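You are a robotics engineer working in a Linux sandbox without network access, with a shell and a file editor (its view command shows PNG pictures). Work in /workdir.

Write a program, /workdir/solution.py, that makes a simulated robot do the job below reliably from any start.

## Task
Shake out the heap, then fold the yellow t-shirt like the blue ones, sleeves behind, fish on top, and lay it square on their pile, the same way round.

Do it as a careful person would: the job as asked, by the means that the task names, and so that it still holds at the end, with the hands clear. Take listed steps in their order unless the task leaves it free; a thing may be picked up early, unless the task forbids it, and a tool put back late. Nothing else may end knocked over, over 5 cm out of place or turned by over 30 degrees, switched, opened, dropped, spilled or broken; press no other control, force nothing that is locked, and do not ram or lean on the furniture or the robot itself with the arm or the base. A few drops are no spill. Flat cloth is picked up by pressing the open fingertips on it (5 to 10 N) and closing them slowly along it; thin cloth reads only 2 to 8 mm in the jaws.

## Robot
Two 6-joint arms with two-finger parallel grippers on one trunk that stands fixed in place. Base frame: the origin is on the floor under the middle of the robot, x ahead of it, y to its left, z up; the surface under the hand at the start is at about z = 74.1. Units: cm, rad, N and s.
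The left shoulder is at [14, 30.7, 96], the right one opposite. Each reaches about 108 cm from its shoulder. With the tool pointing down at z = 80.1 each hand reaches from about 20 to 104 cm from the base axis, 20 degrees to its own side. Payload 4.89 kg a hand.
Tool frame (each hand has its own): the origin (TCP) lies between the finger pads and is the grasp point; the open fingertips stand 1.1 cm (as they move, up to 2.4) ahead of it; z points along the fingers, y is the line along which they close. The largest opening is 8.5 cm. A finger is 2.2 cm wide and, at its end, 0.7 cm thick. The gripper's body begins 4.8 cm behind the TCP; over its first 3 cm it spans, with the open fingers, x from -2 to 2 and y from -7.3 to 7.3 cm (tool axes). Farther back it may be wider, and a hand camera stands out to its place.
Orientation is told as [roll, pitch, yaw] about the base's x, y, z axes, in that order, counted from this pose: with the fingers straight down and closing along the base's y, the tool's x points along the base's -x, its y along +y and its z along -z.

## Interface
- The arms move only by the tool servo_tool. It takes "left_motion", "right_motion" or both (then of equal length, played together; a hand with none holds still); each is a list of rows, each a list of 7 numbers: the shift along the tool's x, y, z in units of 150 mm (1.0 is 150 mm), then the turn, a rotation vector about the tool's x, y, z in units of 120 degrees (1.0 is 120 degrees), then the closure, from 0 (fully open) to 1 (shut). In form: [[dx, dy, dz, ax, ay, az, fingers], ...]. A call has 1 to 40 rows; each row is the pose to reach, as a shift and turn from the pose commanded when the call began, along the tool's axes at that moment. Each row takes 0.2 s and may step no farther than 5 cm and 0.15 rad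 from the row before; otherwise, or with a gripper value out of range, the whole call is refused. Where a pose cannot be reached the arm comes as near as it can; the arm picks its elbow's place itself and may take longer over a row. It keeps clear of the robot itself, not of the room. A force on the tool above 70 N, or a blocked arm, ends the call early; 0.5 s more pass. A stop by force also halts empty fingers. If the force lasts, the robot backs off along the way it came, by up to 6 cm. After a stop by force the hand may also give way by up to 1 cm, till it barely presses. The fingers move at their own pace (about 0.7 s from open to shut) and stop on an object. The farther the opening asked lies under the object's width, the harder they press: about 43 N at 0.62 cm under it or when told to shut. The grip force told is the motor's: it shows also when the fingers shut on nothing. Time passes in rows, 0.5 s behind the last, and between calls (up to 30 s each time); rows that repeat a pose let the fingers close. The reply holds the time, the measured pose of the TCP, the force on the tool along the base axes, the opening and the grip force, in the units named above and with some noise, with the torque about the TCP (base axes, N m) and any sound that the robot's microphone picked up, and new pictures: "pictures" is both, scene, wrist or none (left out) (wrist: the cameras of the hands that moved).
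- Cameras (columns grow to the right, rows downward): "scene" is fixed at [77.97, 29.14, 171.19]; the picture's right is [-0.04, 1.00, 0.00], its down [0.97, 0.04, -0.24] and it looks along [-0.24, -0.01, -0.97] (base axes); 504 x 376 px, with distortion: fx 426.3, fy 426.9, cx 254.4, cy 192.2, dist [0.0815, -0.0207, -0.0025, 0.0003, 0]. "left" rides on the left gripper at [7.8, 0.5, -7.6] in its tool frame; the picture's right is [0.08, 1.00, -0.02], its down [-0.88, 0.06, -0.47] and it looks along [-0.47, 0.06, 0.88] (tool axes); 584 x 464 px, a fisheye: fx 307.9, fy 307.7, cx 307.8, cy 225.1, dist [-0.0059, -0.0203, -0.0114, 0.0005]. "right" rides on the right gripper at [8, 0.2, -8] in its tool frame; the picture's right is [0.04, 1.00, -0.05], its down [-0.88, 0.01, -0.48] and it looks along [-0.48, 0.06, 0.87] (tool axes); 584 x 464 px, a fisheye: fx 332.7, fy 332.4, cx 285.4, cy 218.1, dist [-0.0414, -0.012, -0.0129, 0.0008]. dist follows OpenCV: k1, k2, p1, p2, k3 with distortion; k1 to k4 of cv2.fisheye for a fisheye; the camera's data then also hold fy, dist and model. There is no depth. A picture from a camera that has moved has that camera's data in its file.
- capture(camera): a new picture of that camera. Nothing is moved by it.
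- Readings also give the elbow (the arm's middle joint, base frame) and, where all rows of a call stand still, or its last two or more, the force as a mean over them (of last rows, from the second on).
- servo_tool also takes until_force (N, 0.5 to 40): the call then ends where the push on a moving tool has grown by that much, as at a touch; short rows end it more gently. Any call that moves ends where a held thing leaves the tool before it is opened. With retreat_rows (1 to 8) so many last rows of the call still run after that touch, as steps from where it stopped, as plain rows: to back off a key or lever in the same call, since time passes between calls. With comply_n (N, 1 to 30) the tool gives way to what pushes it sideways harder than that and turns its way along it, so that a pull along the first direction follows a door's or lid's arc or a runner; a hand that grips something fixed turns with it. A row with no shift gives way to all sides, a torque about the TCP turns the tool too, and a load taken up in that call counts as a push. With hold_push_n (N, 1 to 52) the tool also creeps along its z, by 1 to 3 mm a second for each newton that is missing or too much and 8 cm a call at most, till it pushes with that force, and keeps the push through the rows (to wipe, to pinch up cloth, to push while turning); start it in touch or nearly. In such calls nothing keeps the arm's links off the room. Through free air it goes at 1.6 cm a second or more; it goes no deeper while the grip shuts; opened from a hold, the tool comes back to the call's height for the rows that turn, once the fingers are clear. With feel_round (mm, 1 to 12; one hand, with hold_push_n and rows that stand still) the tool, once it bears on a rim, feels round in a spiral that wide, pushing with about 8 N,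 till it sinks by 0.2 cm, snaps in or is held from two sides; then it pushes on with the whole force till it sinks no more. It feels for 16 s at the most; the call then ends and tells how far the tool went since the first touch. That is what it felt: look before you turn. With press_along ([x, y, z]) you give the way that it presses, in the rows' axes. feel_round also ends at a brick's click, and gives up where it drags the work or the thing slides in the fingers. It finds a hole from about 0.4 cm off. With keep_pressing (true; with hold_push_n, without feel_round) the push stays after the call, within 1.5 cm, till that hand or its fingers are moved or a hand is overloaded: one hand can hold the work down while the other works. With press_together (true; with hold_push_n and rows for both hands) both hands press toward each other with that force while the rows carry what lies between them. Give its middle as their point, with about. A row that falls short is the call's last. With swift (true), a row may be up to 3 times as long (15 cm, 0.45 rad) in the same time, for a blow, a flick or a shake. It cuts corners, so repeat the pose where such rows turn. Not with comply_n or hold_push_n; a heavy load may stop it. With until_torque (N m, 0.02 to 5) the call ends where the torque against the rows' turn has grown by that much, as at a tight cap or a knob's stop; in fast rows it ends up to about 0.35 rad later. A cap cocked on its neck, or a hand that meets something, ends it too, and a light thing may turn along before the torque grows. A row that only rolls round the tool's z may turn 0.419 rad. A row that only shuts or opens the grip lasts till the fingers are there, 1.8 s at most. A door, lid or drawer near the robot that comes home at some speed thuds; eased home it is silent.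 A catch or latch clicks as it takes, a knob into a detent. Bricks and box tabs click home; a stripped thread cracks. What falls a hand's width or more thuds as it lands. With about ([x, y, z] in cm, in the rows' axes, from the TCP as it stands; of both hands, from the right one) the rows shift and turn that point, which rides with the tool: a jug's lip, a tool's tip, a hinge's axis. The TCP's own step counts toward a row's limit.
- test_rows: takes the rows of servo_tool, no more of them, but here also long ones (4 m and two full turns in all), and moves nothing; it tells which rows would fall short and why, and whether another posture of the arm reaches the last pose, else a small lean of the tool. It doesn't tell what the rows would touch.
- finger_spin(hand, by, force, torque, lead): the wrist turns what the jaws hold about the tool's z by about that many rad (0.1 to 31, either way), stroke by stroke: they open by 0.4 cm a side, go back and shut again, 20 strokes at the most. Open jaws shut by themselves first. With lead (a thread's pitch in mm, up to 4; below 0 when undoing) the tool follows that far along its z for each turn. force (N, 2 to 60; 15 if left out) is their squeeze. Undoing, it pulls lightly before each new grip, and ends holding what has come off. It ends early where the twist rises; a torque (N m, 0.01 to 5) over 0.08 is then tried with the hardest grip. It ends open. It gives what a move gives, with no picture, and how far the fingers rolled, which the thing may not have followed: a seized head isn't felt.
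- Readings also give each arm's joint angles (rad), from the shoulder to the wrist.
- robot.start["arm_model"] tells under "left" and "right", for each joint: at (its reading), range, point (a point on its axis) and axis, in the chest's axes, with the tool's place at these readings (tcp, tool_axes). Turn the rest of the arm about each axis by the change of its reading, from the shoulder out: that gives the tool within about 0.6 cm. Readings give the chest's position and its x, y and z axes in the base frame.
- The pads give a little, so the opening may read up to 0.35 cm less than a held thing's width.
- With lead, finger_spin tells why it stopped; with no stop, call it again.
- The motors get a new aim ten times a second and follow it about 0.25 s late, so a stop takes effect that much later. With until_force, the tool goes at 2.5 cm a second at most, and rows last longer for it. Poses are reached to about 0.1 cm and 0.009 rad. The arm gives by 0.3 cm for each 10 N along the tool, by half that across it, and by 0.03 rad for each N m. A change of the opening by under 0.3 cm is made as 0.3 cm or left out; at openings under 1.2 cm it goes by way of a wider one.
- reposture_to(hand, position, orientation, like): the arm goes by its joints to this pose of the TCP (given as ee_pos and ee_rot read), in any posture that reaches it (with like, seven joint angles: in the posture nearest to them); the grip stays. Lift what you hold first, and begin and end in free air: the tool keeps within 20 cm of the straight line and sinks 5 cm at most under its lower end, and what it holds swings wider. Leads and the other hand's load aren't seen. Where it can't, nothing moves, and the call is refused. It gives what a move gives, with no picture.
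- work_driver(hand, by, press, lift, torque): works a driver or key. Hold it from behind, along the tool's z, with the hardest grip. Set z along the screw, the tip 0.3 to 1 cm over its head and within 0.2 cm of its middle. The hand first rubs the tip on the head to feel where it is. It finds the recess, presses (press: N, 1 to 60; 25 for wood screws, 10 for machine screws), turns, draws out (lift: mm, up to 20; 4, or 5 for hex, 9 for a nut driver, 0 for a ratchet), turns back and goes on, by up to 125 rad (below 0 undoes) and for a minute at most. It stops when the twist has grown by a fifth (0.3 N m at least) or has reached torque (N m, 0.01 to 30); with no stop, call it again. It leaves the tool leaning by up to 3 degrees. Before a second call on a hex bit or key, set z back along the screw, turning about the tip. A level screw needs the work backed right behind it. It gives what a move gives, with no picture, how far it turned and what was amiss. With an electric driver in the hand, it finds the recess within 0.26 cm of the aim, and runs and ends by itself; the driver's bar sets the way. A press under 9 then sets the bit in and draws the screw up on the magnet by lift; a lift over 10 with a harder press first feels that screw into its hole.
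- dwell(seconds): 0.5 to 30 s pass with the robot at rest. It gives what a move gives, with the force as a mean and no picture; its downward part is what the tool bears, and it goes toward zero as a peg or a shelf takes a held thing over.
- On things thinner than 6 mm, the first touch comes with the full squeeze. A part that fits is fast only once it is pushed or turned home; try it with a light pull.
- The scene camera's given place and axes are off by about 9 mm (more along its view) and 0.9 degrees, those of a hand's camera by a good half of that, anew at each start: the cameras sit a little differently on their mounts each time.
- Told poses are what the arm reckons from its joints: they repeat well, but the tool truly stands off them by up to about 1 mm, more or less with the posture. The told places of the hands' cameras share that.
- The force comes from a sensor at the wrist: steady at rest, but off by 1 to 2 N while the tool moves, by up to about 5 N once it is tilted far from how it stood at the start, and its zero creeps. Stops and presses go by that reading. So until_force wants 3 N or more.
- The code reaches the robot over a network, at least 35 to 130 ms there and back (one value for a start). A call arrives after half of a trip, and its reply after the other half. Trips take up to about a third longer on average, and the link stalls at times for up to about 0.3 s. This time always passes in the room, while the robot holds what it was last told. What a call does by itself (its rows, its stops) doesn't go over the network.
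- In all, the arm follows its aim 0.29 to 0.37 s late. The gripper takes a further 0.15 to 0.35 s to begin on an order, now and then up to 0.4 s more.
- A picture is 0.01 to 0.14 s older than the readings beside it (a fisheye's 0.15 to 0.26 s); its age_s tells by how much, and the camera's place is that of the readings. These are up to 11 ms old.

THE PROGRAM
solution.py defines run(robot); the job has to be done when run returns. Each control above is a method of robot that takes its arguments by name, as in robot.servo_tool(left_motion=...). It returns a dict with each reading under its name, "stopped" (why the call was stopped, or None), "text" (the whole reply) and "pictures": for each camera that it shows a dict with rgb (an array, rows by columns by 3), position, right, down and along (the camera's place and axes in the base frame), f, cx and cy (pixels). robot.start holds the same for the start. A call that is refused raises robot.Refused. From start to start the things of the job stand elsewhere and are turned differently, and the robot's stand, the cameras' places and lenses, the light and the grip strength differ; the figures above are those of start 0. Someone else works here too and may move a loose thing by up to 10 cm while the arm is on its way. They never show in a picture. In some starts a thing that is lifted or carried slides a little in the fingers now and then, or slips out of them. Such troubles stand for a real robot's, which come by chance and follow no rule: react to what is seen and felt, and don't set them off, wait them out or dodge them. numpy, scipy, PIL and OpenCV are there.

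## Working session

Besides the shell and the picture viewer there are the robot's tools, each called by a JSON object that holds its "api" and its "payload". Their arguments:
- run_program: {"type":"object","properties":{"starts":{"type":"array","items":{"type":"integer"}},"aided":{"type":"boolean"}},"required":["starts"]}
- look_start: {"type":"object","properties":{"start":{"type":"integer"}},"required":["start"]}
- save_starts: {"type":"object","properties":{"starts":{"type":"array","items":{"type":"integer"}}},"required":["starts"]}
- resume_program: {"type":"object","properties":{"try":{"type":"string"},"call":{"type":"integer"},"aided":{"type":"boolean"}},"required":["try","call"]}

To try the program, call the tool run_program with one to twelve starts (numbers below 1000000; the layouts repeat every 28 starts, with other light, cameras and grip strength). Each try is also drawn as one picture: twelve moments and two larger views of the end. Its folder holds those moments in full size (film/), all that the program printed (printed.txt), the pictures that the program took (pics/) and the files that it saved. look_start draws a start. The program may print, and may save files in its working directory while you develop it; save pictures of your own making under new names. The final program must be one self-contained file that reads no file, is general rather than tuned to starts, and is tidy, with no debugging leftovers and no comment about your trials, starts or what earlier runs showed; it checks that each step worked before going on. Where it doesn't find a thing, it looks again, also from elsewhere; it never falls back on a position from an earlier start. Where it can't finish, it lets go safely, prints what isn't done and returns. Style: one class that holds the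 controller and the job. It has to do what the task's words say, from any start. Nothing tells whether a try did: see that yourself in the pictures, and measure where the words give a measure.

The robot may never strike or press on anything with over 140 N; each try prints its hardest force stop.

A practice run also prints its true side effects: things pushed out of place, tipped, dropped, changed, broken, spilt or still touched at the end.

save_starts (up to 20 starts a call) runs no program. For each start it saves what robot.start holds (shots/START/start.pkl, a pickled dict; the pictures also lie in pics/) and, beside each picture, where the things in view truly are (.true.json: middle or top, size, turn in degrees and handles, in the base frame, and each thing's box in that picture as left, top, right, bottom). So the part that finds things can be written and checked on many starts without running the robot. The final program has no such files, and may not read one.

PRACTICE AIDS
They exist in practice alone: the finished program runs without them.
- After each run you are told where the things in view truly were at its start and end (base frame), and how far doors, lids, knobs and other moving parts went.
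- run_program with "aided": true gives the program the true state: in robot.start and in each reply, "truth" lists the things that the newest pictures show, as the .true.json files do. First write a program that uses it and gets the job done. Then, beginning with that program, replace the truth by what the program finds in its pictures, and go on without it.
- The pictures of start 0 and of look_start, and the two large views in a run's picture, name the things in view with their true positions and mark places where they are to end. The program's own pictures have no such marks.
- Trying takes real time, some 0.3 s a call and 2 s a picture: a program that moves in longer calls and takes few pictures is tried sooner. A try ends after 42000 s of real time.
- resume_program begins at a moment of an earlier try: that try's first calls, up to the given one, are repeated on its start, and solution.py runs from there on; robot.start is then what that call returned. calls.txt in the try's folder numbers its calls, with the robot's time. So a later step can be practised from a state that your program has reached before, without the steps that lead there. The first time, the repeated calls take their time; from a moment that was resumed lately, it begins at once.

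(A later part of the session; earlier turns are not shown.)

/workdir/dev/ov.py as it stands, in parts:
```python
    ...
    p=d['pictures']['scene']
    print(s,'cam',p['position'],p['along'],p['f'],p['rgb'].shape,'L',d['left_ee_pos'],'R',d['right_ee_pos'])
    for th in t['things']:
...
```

View /workdir/v/ov0.png

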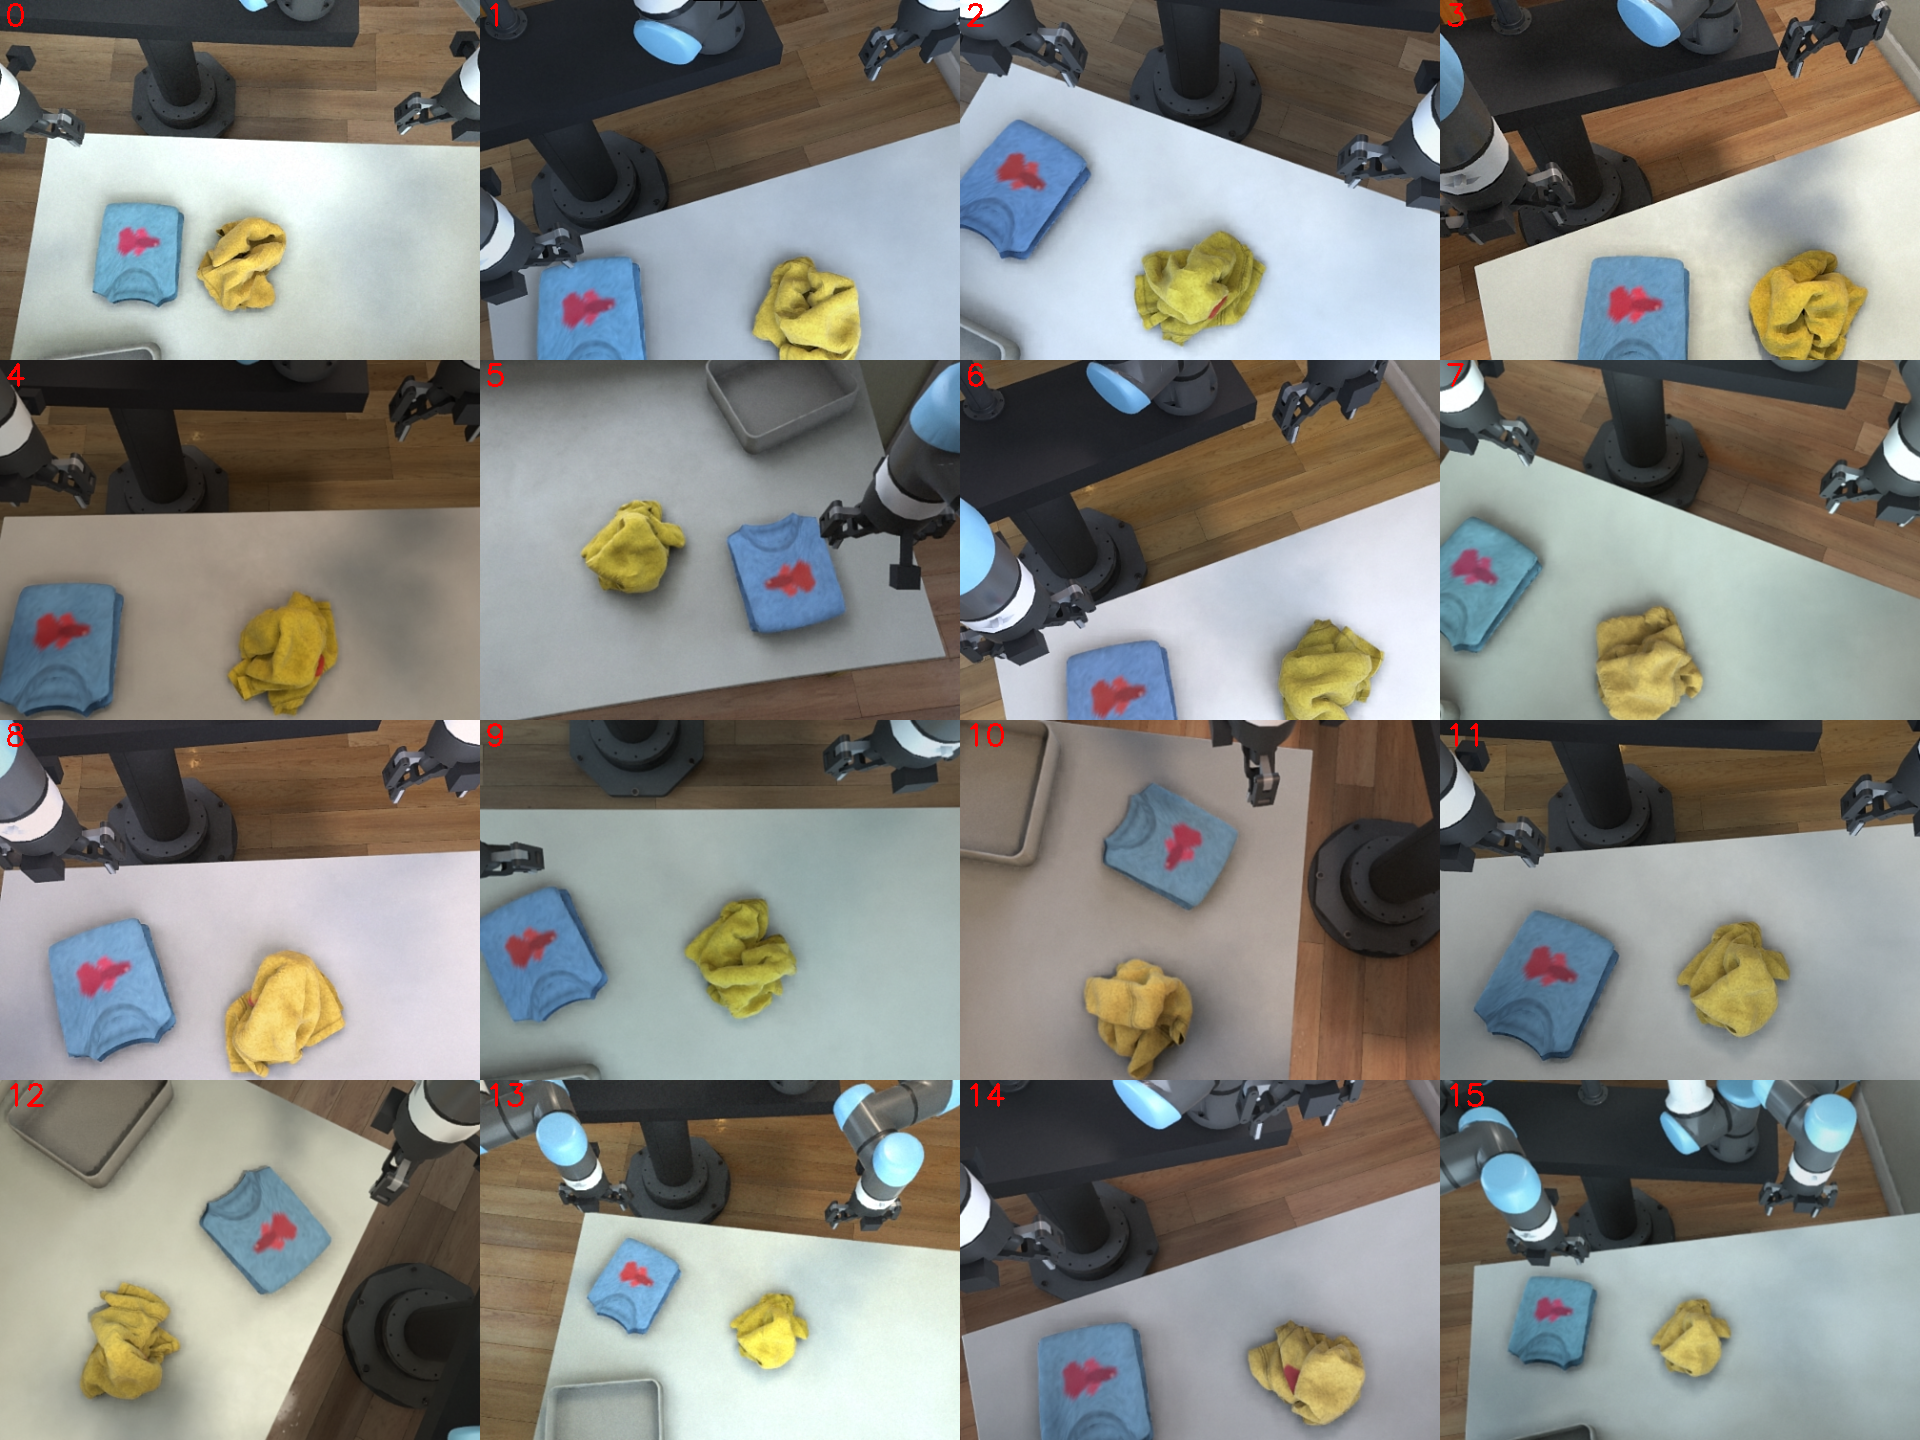

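View /workdir/v/ov1.png

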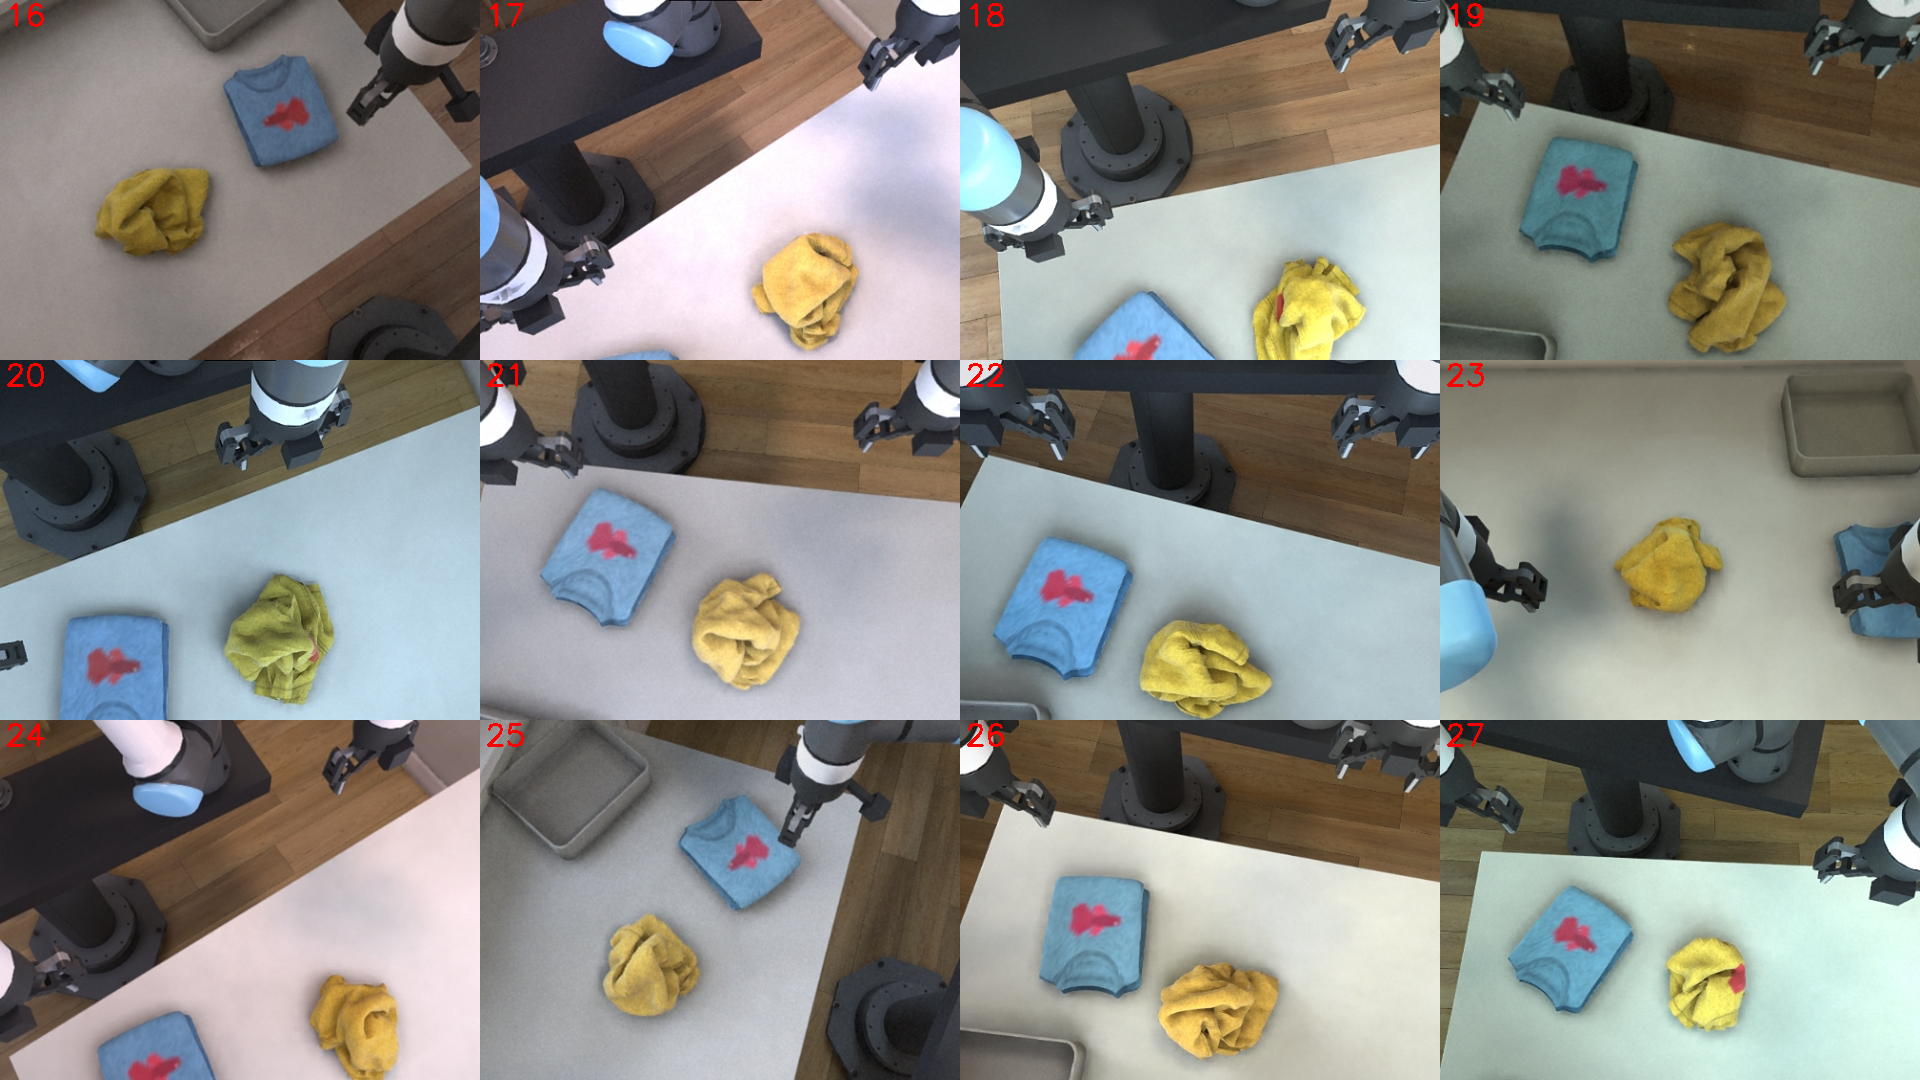

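```bash
cd /workdir; cat > dev/cam.py <<'E'
import numpy as np, cv2, json, pickle
def project(p, P):
    P=np.asarray(P,float)
    d=P-np.asarray(p['position'])
    x=d@np.asarray(p['right']); y=d@np.asarray(p['down']); z=d@np.asarray(p['along'])
    k=np.asarray(p['dist'])
    if p['model']=='fisheye':
        r=np.hypot(x,y)+1e-9; t=np.arctan2(r,z); t2=t*t
        s=t*(1+t2*(k[0]+t2*(k[1]+t2*(k[2]+t2*k[3]))))/r
        a,b=x*s,y*s; ok=t<1.05
    else:
        ok=z>1; z=np.maximum(z,1); x=x/z;y=y/z; r2=x*x+y*y; ok=ok&(r2<1)
        g=1+r2*(k[0]+r2*(k[1]+r2*k[4]))
        a=x*g+2*k[2]*x*y+k[3]*(r2+2*x*x); b=y*g+k[2]*(r2+2*y*y)+2*k[3]*x*y
    u=p['f']*a+p['cx']; v=p['fy']*b+p['cy']
    h,w=p['rgb'].shape[:2]
    return u,v,ok&(u>=0)&(u<=w-1)&(v>=0)&(v<=h-1)
def ortho(p,z,x0=20,x1=130,y0=-50,y1=120,res=0.2):
    xs=np.arange(x1,x0,-res); ys=np.arange(y1,y0,-res)
    X,Y=np.meshgrid(xs,ys,indexing='ij')
    u,v,ok=project(p,np.stack([X,Y,np.full_like(X,z)],-1))
    im=cv2.remap(p['rgb'],u.astype('f4'),v.astype('f4'),cv2.INTER_CUBIC)
    im[~ok]=0
    return im,ok
def grid(im,x0=20,x1=130,y0=-50,y1=120,res=0.2,step=10):
    im=im.copy()
    for x in range(int(np.ceil(x0/step))*step,int(x1)+1,step):
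        r=int((x1-x)/res); cv2.putText(im,str(x),(0,r+4),0,.4,(255,0,0),1)
        for y in range(int(np.ceil(y0/step))*step,int(y1)+1,step):
            c=int((y1-y)/res); cv2.circle(im,(c,r),1,(255,0,0),-1)
            cv2.putText(im,str(y),(c-8,10),0,.4,(255,0,0),1)
    return im
def load(path):
    p=json.load(open(path[:-4]+'.json')); p['rgb']=cv2.imread(path)[:,:,::-1].copy(); return p
def save(path,im): cv2.imwrite(path,im[:,:,::-1] if im.ndim==3 else im)
E
cat > dev/o2.py <<'E'
import sys; sys.path.insert(0,'dev')
from cam import *
rows=[]
for s in [0,2,7,14,13,27]:
    d=pickle.load(open(f'shots/{s}/start.pkl','rb'))
    t=json.load(open(f'shots/{s}/pics/000_scene.true.json'))
    z=t['things'][1]['foot_top_z'][0]-2.1
    kw=dict(x0=10,x1=150,y0=-60,y1=140,res=0.3)
    a,oa=ortho(d['pictures']['left'],z,**kw); b,ob=ortho(d['pictures']['right'],z,**kw)
    m=int((140-t['things'][0]['centre'][1]+12)/0.3)
    a[:,m:]=b[:,m:]
    rows.append(grid(a,**kw))
save('v/a.png',np.vstack([np.hstack(rows[:3]),np.hstack(rows[3:])]))
E
python3 dev/o2.py
```

```text
(no output)
```

View /workdir/v/a.png

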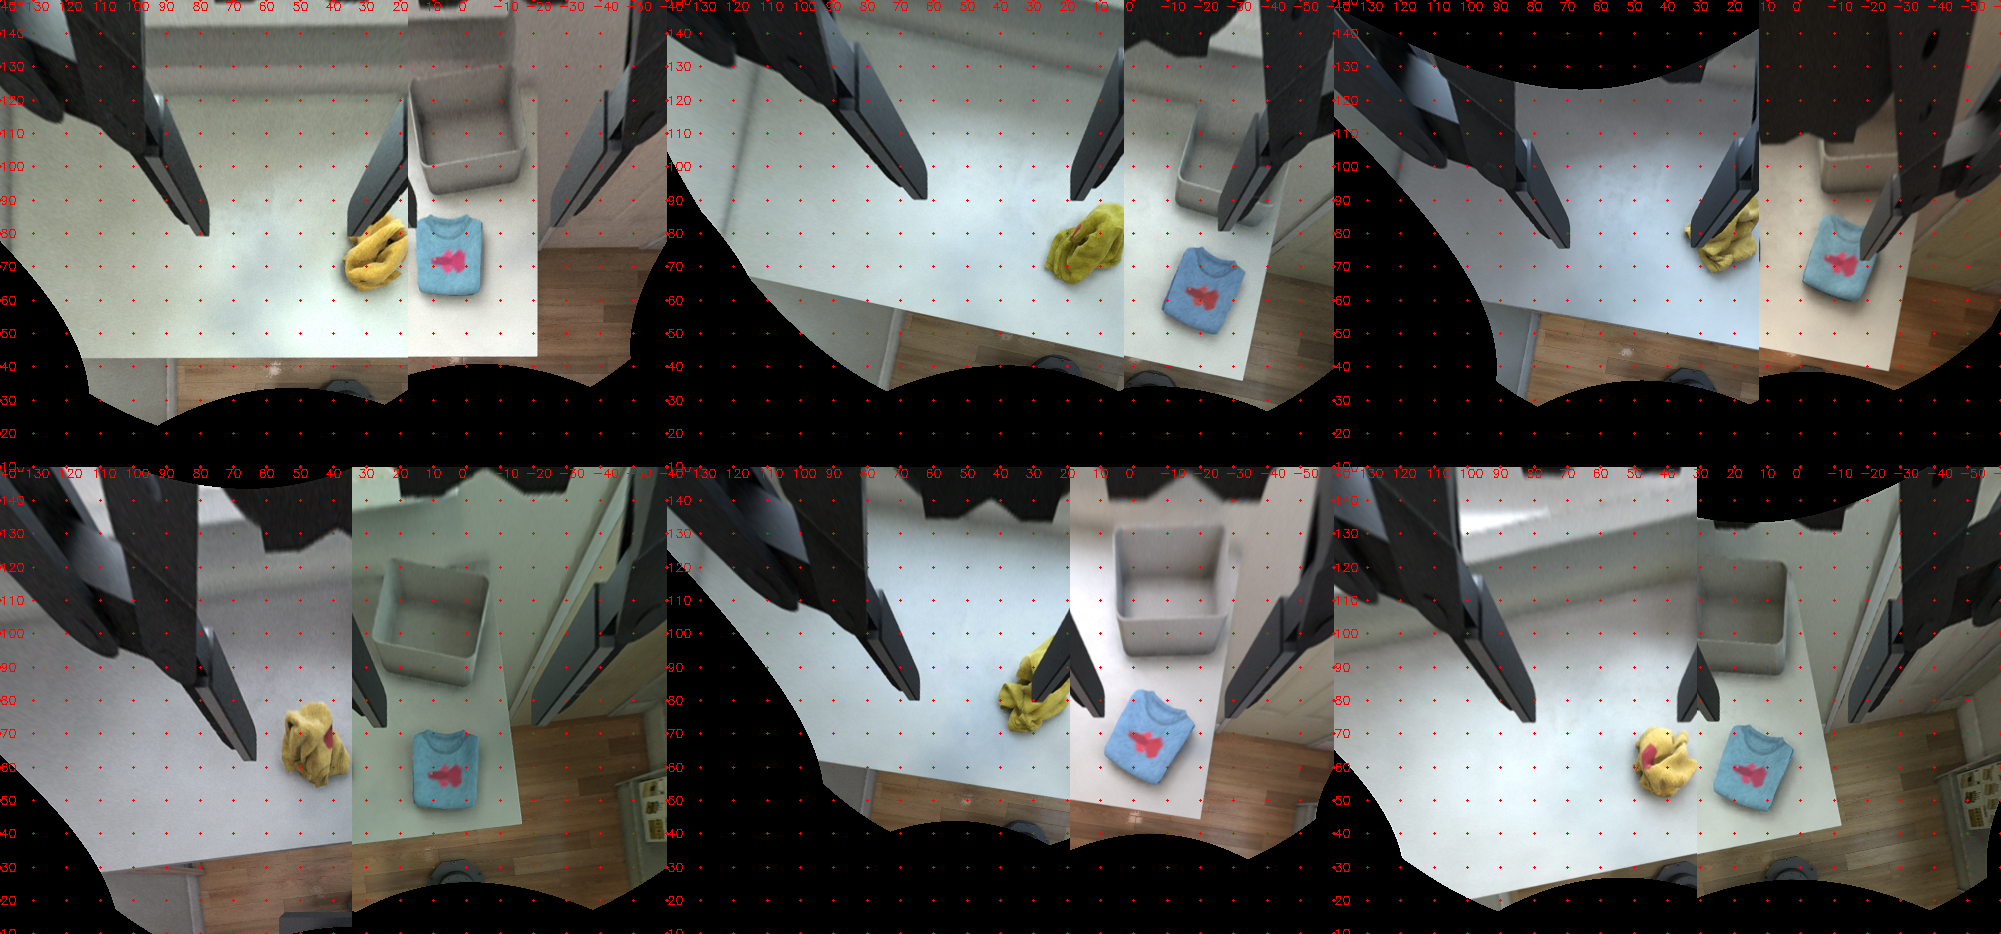

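{"api": "look_start", "payload": {"start": 0}}

```text
time: 0.0
left_ee_pos: [52.1, 58.26, 109.06]
left_ee_rot: [0.002, 0.0, 0.0]
left_ft_force: [0.0, 0.0, 0.0]
left_ft_torque: [0.0, 0.0, 0.0]
left_finger_gap: 8.51
left_finger_force: 0.2
left_joint angles: [-0.616, -0.044, 0.0, 1.747, 1.705, 1.573, -0.616]
left_elbow: [4.89, 40.3, 138.48]
right_ee_pos: [55.95, -3.08, 107.61]
right_ee_rot: [0.0, 0.0, 0.0]
right_ft_force: [0.0, 0.0, 0.0]
right_ft_torque: [0.0, 0.0, 0.0]
right_finger_gap: 8.51
right_finger_force: 0.0
right_joint angles: [0.449, 0.311, 0.0, 1.381, 1.689, 1.571, 0.449]
right_elbow: [17.39, -35.7, 136.49]
chest position: [-0.0, -0.02, 96.0]
chest axes: [[1.0, 0.0, 0.0], [0.0, 1.0, 0.0], [0.0, 0.0, 1.0]]
pictures: runs/003_start0/pics/000_scene.png, runs/003_start0/pics/000_right.png, runs/003_start0/pics/000_left.png
```

```bash
cd /workdir; cat > dev/base.py <<'E'
import time, pickle
import numpy as np, cv2
from scipy.spatial.transform import Rotation as Rot
R0=np.diag([-1.,1,-1])
def rpy(r=0,p=0,y=0): return Rot.from_euler('xyz',[r,p,y]).as_matrix()@R0
def frame(z,y):
    z=np.array(z,float); z/=np.linalg.norm(z); y=np.array(y,float); y-=z*(y@z); y/=np.linalg.norm(y)
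    return np.stack([np.cross(y,z),y,z],1)
class B:
    def __init__(s,robot):
        s.r=robot; s.last=robot.start; s.t0=time.time(); s.n=0
        s.g={h:(0. if s.last[h+'_finger_gap']>8 else 1. if s.last[h+'_finger_force']>5 else 1-s.last[h+'_finger_gap']/8.5) for h in('left','right')}
    def pos(s,h): return np.array(s.last[h+'_ee_pos'],float)
    def rot(s,h): return rpy(*s.last[h+'_ee_rot'])
    def log(s,tag):
        l=s.last
        print(f"[{s.n}] {tag} t={l['time']} real={time.time()-s.t0:.0f} stop={l['stopped']}",*[f"| {h[0]} {l[h+'_ee_pos']} F{l[h+'_ft_force']} gap {l[h+'_finger_gap']}" for h in('left','right')])
    def truth(s,rep=None):
        for t in (rep or s.last).get('truth') or []:
            if 'yellow' in t['name']: return t
    def cap(s,c):
        r=s.r.capture(camera=c); s.n+=1
        t=s.truth(r)
        print(f'[{s.n}] cap',c,t)
        return r
    def play(s,paths,tag='',**kw):
        n=len(next(iter(paths.values())))
        for i in range(0,n,40):
            a={}
            for h,P in paths.items():
                p0,r0=s.pos(h),s.rot(h)
                a[h+'_motion']=[[*map(float,r0.T@(p-p0)/15),*map(float,Rot.from_matrix(r0.T@r).as_rotvec()/np.radians(120)),float(g)] for p,r,g in P[i:i+40]]
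                s.g[h]=P[i:i+40][-1][2]
            s.last=s.r.servo_tool(**a,**kw); s.n+=1
            s.log(tag)
            if s.last['stopped']: break
        return s.last
    def go(s,step=4.5,turn=.135,hold=0,tag='go',kw={},**T):
        # T[hand] = (pos, rot, grip) or a list of them
        T={h:(v if isinstance(v,list) else [v]) for h,v in T.items()}
        cur={h:(s.pos(h),s.rot(h),s.g[h]) for h in T}; paths={h:[] for h in T}
        for k in range(len(next(iter(T.values())))):
            nx={}; n=1
            for h in T:
                w=tuple(T[h][k])+(None,None); c=cur[h]
                nx[h]=(c[0] if w[0] is None else np.array(w[0],float), c[1] if w[1] is None else w[1], c[2] if w[2] is None else w[2])
                n=max(n,int(np.ceil(np.linalg.norm(nx[h][0]-c[0])/step)),int(np.ceil(Rot.from_matrix(c[1].T@nx[h][1]).magnitude()/turn)))
            for h in T:
                c=cur[h]; v=Rot.from_matrix(c[1].T@nx[h][1]).as_rotvec()
                for i in range(1,n+1):
                    f=i/n; paths[h].append((c[0]+f*(nx[h][0]-c[0]),c[1]@Rot.from_rotvec(f*v).as_matrix(),c[2]+f*(nx[h][2]-c[2])))
            cur=nx
        for h in T: paths[h]+=[paths[h][-1]]*hold
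        return s.play(paths,tag,**kw)
    def grip(s,h,g,n=1,hold=0,**kw):
        g0=s.g[h]; rows=[[0,0,0,0,0,0,float(g0+(g-g0)*(i+1)/n)] for i in range(n)]; rows+=[rows[-1]]*hold
        s.last=s.r.servo_tool(**{h+'_motion':rows},**kw); s.g[h]=g; s.n+=1; s.log('grip')
E
cat > dev/e1.py <<'E'
def run(robot):
    b=B(robot); t=b.truth(); print(robot.start['truth']); c=np.array(t['centre'])
    b.go(left=([c[0]-5,c[1],100],rpy(),0))
    b.cap('left')
    b.go(left=([c[0],c[1],86],rpy(),0.4))
    b.go(left=([c[0],c[1],74],rpy(),0.4),step=.5,kw=dict(until_force=5))
    print(b.last['text'])
    b.grip('left',1,6,2)
    b.cap('left')
    b.go(left=[([c[0],c[1],110],),([62,38,135],)],right=[([45,-15,110],),([45,-5,108],rpy(0,-1.0,1.1))])
    b.cap('right'); b.cap('scene'); b.cap('left')
    b.last=robot.dwell(seconds=2); b.log('dwell')
    b.cap('right')
E
cat dev/base.py dev/e1.py > solution.py
```

```text
(no output)
```

{"api": "run_program", "payload": {"starts": [0], "aided": true}}

```text
start 0: the program ran to its end; ended at 27 s after 12 calls; force stops 0; side effects: fish tee is still touched; picture: runs/004_start0/film.png
truly, at the start (base frame, cm): yellow t-shirt middle [72.0, 29.4, 76.9], its own corners (two of the hem, then the upper outer ends) [[82.2, 30.1, 74.3], [78.3, 23.7, 74.3], [75.3, 19.5, 75.5], [69.3, 35.0, 74.2]], the middle of its top edge [68.4, 25.2, 76.1], 21% lying open; folded blue t-shirt middle [71.6, 5.4, 77.2], turned -90.0 degrees; folded blue t-shirt middle [72.6, 5.6, 75.1], turned -93.0 degrees
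truly, at the end (base frame, cm): yellow t-shirt middle [61.9, 38.3, 127.0], its own corners (two of the hem, then the upper outer ends) [[71.8, 36.2, 124.3], [66.6, 32.5, 125.6], [63.4, 32.3, 123.3], [57.5, 42.1, 110.2]], the middle of its top edge [59.2, 32.9, 127.3], 16% lying open; folded blue t-shirt middle [71.6, 5.4, 77.2], turned -90.0 degrees; folded blue t-shirt middle [72.6, 5.6, 75.1], turned -93.0 degrees
[0.449, 0.311, 0.0, 1.381, 1.689, 1.571, 0.449]
right_elbow: [17.39, -35.7, 136.49]
left joints allow a turn about the tool's z of: [2.967, -2.967]
chest position: [0.01, -0.02, 96.0]
chest axes: [[1.0, 0.0, 0.0], [0.0, 1.0, 0.0], [0.0, 0.0, 1.0]]
stopped in row 20 (left hand): the force on the tool changed by as much as was asked; the commanded pose now lies on the row's line, as far along as the tool got
[5] grip t=18.3 real=182 stop=None | l [72.03, 29.34, 77.74] F[0.3, 0.0, 6.2] gap 0.9 | r [55.94, -3.08, 107.62] F[-0.1, -0.2, -0.6] gap 8.51
[6] cap left {'name': 'yellow t-shirt', 'centre': [71.9, 29.5, 76.0], 'corners': [[64.6, 24.0, 75.8], [79.5, 21.9, 75.6], [81.9, 36.1, 74.6], [65.0, 36.9, 77.3]], 'top_z': 80.6, 'own_corners': [[82.3, 30.0, 74.3], [78.4, 23.7, 74.3], [74.4, 19.5, 75.9], [69.3, 35.0, 74.2]], 'lies_open': 0.2, 'neck': [67.1, 26.0, 75.5]}
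[7] go t=23.7 real=242 stop=None | l [62.0, 38.03, 134.78] F[-0.2, 0.1, -0.2] gap 0.83 | r [44.99, -4.98, 107.97] F[-3.3, -0.7, -0.4] gap 8.51
[8] cap right {'name': 'yellow t-shirt', 'centre': [61.9, 38.3, 127.0], 'corners': [[54.4, 35.0, 123.3], [69.3, 31.6, 128.6], [72.1, 42.3, 123.9], [58.1, 45.9, 128.1]], 'top_z': 136.5, 'own_corners': [[71.7, 36.1, 124.3], [66.5, 32.4, 125.6], [63.4, 32.2, 123.3], [57.5, 42.0, 110.2]], 'lies_open': 0.16, 'neck': [59.2, 32.9, 127.3]}
[9] cap scene {'name': 'yellow t-shirt', 'centre': [61.9, 38.3, 127.0], 'corners': [[54.4, 34.9, 123.3], [69.4, 31.7, 128.6], [72.0, 42.5, 123.9], [58.0, 46.0, 128.1]], 'top_z': 136.5, 'own_corners': [[71.7, 36.2, 124.2], [66.5, 32.5, 125.6], [63.4, 32.3, 123.3], [57.4, 42.0, 110.2]], 'lies_open': 0.16, 'neck': [59.2, 32.9, 127.3]}
[10] cap left {'name': 'yellow t-shirt', 'centre': [61.9, 38.3, 127.0], 'corners': [[55.3, 33.3, 123.3], [69.5, 31.8, 128.6], [72.0, 42.6, 124.0], [58.0, 46.0, 128.1]], 'top_z': 136.5, 'own_corners': [[71.8, 36.4, 124.3], [66.6, 32.6, 125.6], [63.5, 32.3, 123.2], [57.4, 42.1, 110.2]], 'lies_open': 0.16, 'neck': [59.2, 32.9, 127.2]}
[10] dwell t=26.5 real=272 stop=None | l [62.01, 38.03, 134.77] F[0.3, 0.2, -0.2] gap 0.83 | r [44.99, -4.98, 107.98] F[-3.3, -0.6, -0.4] gap 8.51
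[11] cap right {'name': 'yellow t-shirt', 'centre': [61.9, 38.3, 127.0], 'corners': [[54.4, 35.0, 123.3], [69.4, 31.7, 128.6], [72.1, 42.5, 123.9], [58.0, 46.0, 128.1]], 'top_z': 136.5, 'own_corners': [[71.8, 36.2, 124.3], [66.6, 32.5, 125.6], [63.5, 32.3, 123.3], [57.5, 42.1, 110.2]], 'lies_open': 0.16, 'neck': [59.2, 32.9, 127.3]}
```

```bash
cd /workdir; ls runs/004_start0 runs/004_start0/*/; cat runs/004_start0/calls.txt | cut -c1-200; head -c 3500 runs/004_start0/printed.txt
```

```text
runs/004_start0:
calls.txt
film
film.png
pics
printed.txt
solution.py

runs/004_start0/film/:
00_0s.png
01_0s.png
02_9s.png
03_9s.png
04_18s.png
05_18s.png
06_24s.png
07_24s.png
08_24s.png
09_24s.png
10_27s.png
11_27s.png

runs/004_start0/pics/:
000_left.json
000_left.png
000_right.json
000_right.png
000_scene.json
000_scene.png
002_left.json
002_left.png
008_left.json
008_left.png
011_right.json
011_right.png
012_scene.json
012_scene.png
013_left.json
013_left.png
015_right.json
015_right.png
1 3.2 s servo_tool
2 3.2 s capture
3 4.7 s servo_tool
4 9.3 s servo_tool
5 18.3 s servo_tool
6 18.3 s capture
7 23.7 s servo_tool
8 23.8 s capture
9 23.8 s capture
10 23.9 s capture
11 26.5 s dwell
12 26.5 s capture
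[{'name': 'yellow t-shirt', 'centre': [72.0, 29.4, 76.9], 'corners': [[64.9, 23.7, 75.9], [76.8, 19.5, 76.9], [81.9, 36.1, 74.5], [66.2, 38.3, 78.1]], 'top_z': 84.1, 'own_corners': [[82.2, 30.1, 74.3], [78.3, 23.7, 74.3], [75.3, 19.5, 75.5], [69.3, 35.0, 74.2]], 'lies_open': 0.21, 'neck': [68.4, 25.2, 76.1]}, {'name': 'folded blue t-shirt', 'centre': [71.6, 5.4, 77.2], 'size': [18.9, 22.9, 2.1], 'yaw': -90.0, 'tilt': 0, 'foot_top_z': [76.2, 78.3]}, {'name': 'folded blue t-shirt', 'centre': [72.6, 5.6, 75.1], 'size': [18.9, 22.9, 2.1], 'yaw': -93.0, 'tilt': 0, 'foot_top_z': [73.9, 76.4]}]
[1] go t=3.2 real=2 stop=None | l [66.95, 29.44, 100.01] F[-0.1, 0.3, -0.4] gap 8.51 | r [55.95, -3.07, 107.62] F[-0.3, -0.6, -1.0] gap 8.51
[2] cap left {'name': 'yellow t-shirt', 'centre': [72.0, 29.4, 76.9], 'corners': [[64.9, 23.7, 75.9], [76.8, 19.5, 76.9], [81.9, 36.1, 74.5], [66.2, 38.3, 78.1]], 'top_z': 84.1, 'own_corners': [[82.2, 30.1, 74.3], [78.3, 23.7, 74.3], [75.3, 19.5, 75.5], [69.3, 35.0, 74.2]], 'lies_open': 0.21, 'neck': [68.4, 25.2, 76.1]}
[3] go t=4.7 real=3 stop=None | l [72.07, 29.37, 86.04] F[-0.1, -0.2, 0.7] gap 5.09 | r [55.95, -3.09, 107.61] F[0.0, 0.1, -1.2] gap 8.51
[4] go t=9.3 real=38 stop=stopped in row 20 (left hand): the force on the tool changed by as much as was asked; the commanded pose now lies on the row's line, as far along as the tool got | l [72.08, 29.41, 77.59] F[-0.9, -0.8, 3.1] gap 5.09 | r [55.96, -3.08, 107.61] F[0.1, -0.2, -0.8] gap 8.51
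time: 9.3
left_ee_pos: [72.08, 29.41, 77.59]
left_ee_rot: [-0.007, -0.002, 0.0]
left_ft_force: [-0.9, -0.8, 3.1]
left_ft_torque: [0.07, -0.11, 0.02]
left_finger_gap: 5.09
left_finger_force: 0.8
left_joint angles: [-0.016, 0.696, 0.0, 1.63, 2.328, 1.564, -0.016]
left_elbow: [33.3, 41.71, 128.61]
right_ee_pos: [55.96, -3.08, 107.61]
right_ee_rot: [0.0, 0.0, 0.0]
right_ft_force: [0.1, -0.2, -0.8]
right_ft_torque: [0.04, 0.01, 0.0]
right_finger_gap: 8.51
right_finger_force: 0.2
right_joint angles: [0.449, 0.311, 0.0, 1.381, 1.689, 1.571, 0.449]
right_elbow: [17.39, -35.7, 136.49]
left joints allow a turn about the tool's z of: [2.967, -2.967]
chest position: [0.01, -0.02, 96.0]
chest axes: [[1.0, 0.0, 0.0], [0.0, 1.0, 0.0], [0.0, 0.0, 1.0]]
stopped in row 20 (left hand): the force on the tool changed by as much as was asked; the commanded pose now lies on the row's line, as far along as the tool got
[5] grip t=18.3 real=182 stop=None | l [72.03, 29.34, 77.74] F[0.3, 0.0, 6.2] gap 0.9 | r [55.94, -3.08, 107.62] F[-0.1, -0.2, -0.6] gap 8.51
[6] cap left {'name': 'yellow t-shirt', 'centre': [71.9, 29.5, 76.0], 'corners': [[64.6, 24.0, 75.8], [79.5, 21.9, 75.6], [81.9, 36.1, 74.6], [65.0, 36.9, 77.3]], 'top_z': 80.6, 'own_corners': [[82.3, 30.0, 74.3], [78.4, 23.7, 74.3], [74.4, 19.5, 75.9], [69.3, 35.0, 74.2]], 'lies_open': 0.2, 'neck': [67.1, 26.0, 75.5]}
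[7] go t=23.7 real=242 stop=None | l [62.0, 38.03, 134.78] F[-0.2, 0.1, -0.2] gap 0.83 | r [44.99, -4.98, 107.97] F[-3.3, -0.7, -0.4] gap 8.51
[8] cap right {'name': 'yellow t-shirt', 'centre': [61.9, 38.3, 127.0], 'corners': [[54.4, 35.0, 123.3], [69.3, 31.6, 128.6], [72.1, 42.3, 123.9], [58.1, 45.9, 128.1]], 'top_z': 136.5, 'own_corners': [[71.7, 36.1, 124.3], [66.5, 32.4, 125.6], [63.4, 32.2, 123.3], [57.5, 42.0, 110.2]], 'lies_open': 0.16, 'neck': [59.2, 32.9, 127.3]}
[9] cap scene {'name': 'yellow t-shirt', 'centre': [61.9, 38.3, 127.0], 'corners': [[54.4, 34.9, 123.3], [69.4, 31.7, 128.6], [72.0, 42.5, 123.9], [58.0, 46.0
```

View /workdir/runs/004_start0/film.png

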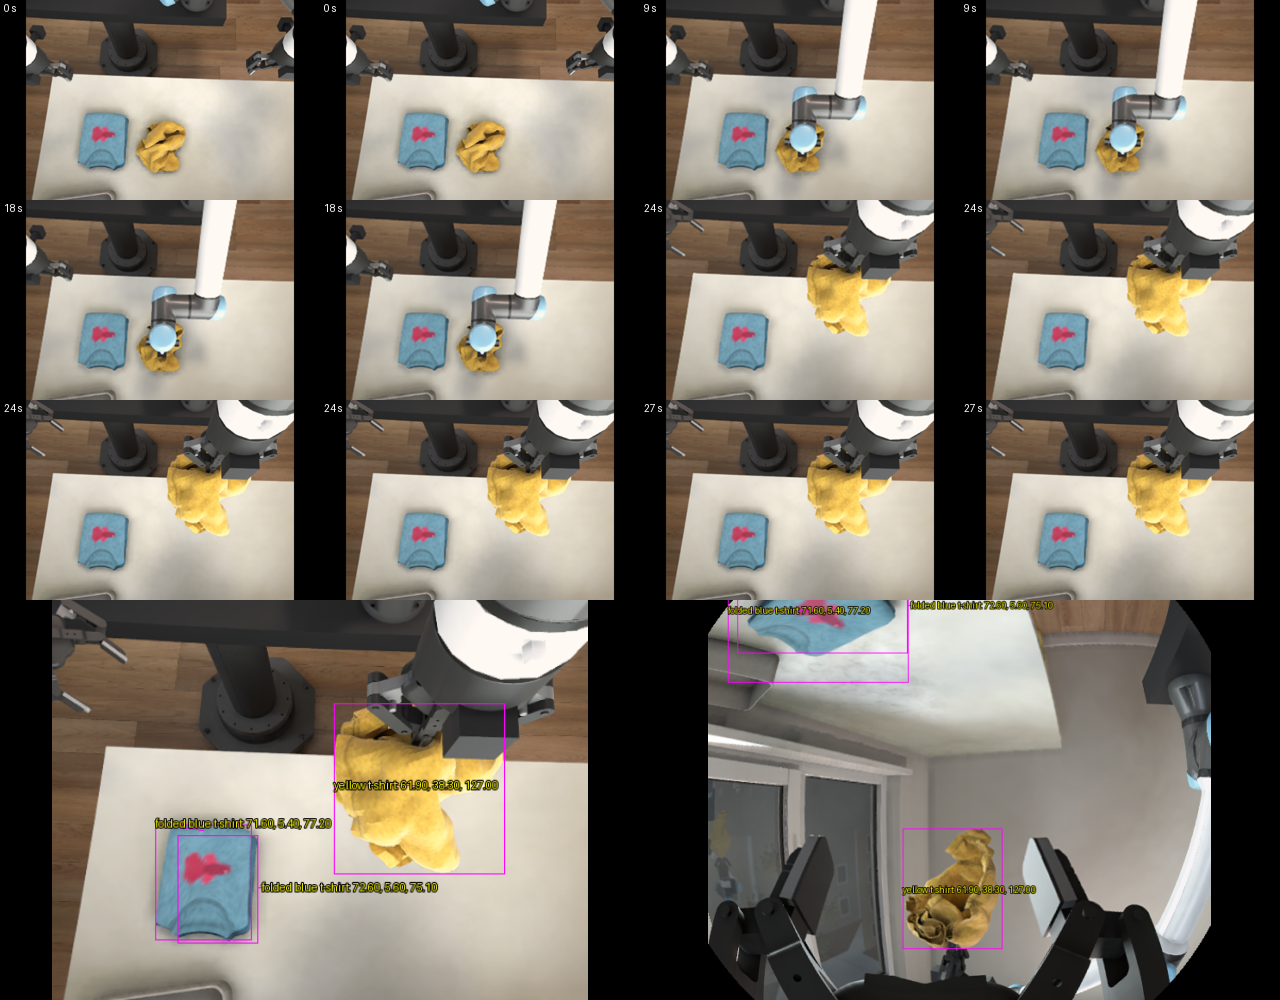

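```bash
cd /workdir; python3 -c "
import cv2,numpy as np
p='runs/004_start0/pics/'
a=cv2.imread(p+'002_left.png');b=cv2.imread(p+'008_left.png');c=cv2.imread(p+'013_left.png');d=cv2.imread(p+'015_right.png')[::-1,::-1]
cv2.imwrite('v/a.png',cv2.resize(np.vstack([np.hstack([a,b]),np.hstack([c,d])]),None,fx=1.4,fy=1.4,interpolation=cv2.INTER_CUBIC))
import mujoco; print(mujoco.__version__)
"; lscpu | grep -E "Model name|Flags" | cut -c1-900
```

```text
3.10.0bash: lscpu: command not found
```

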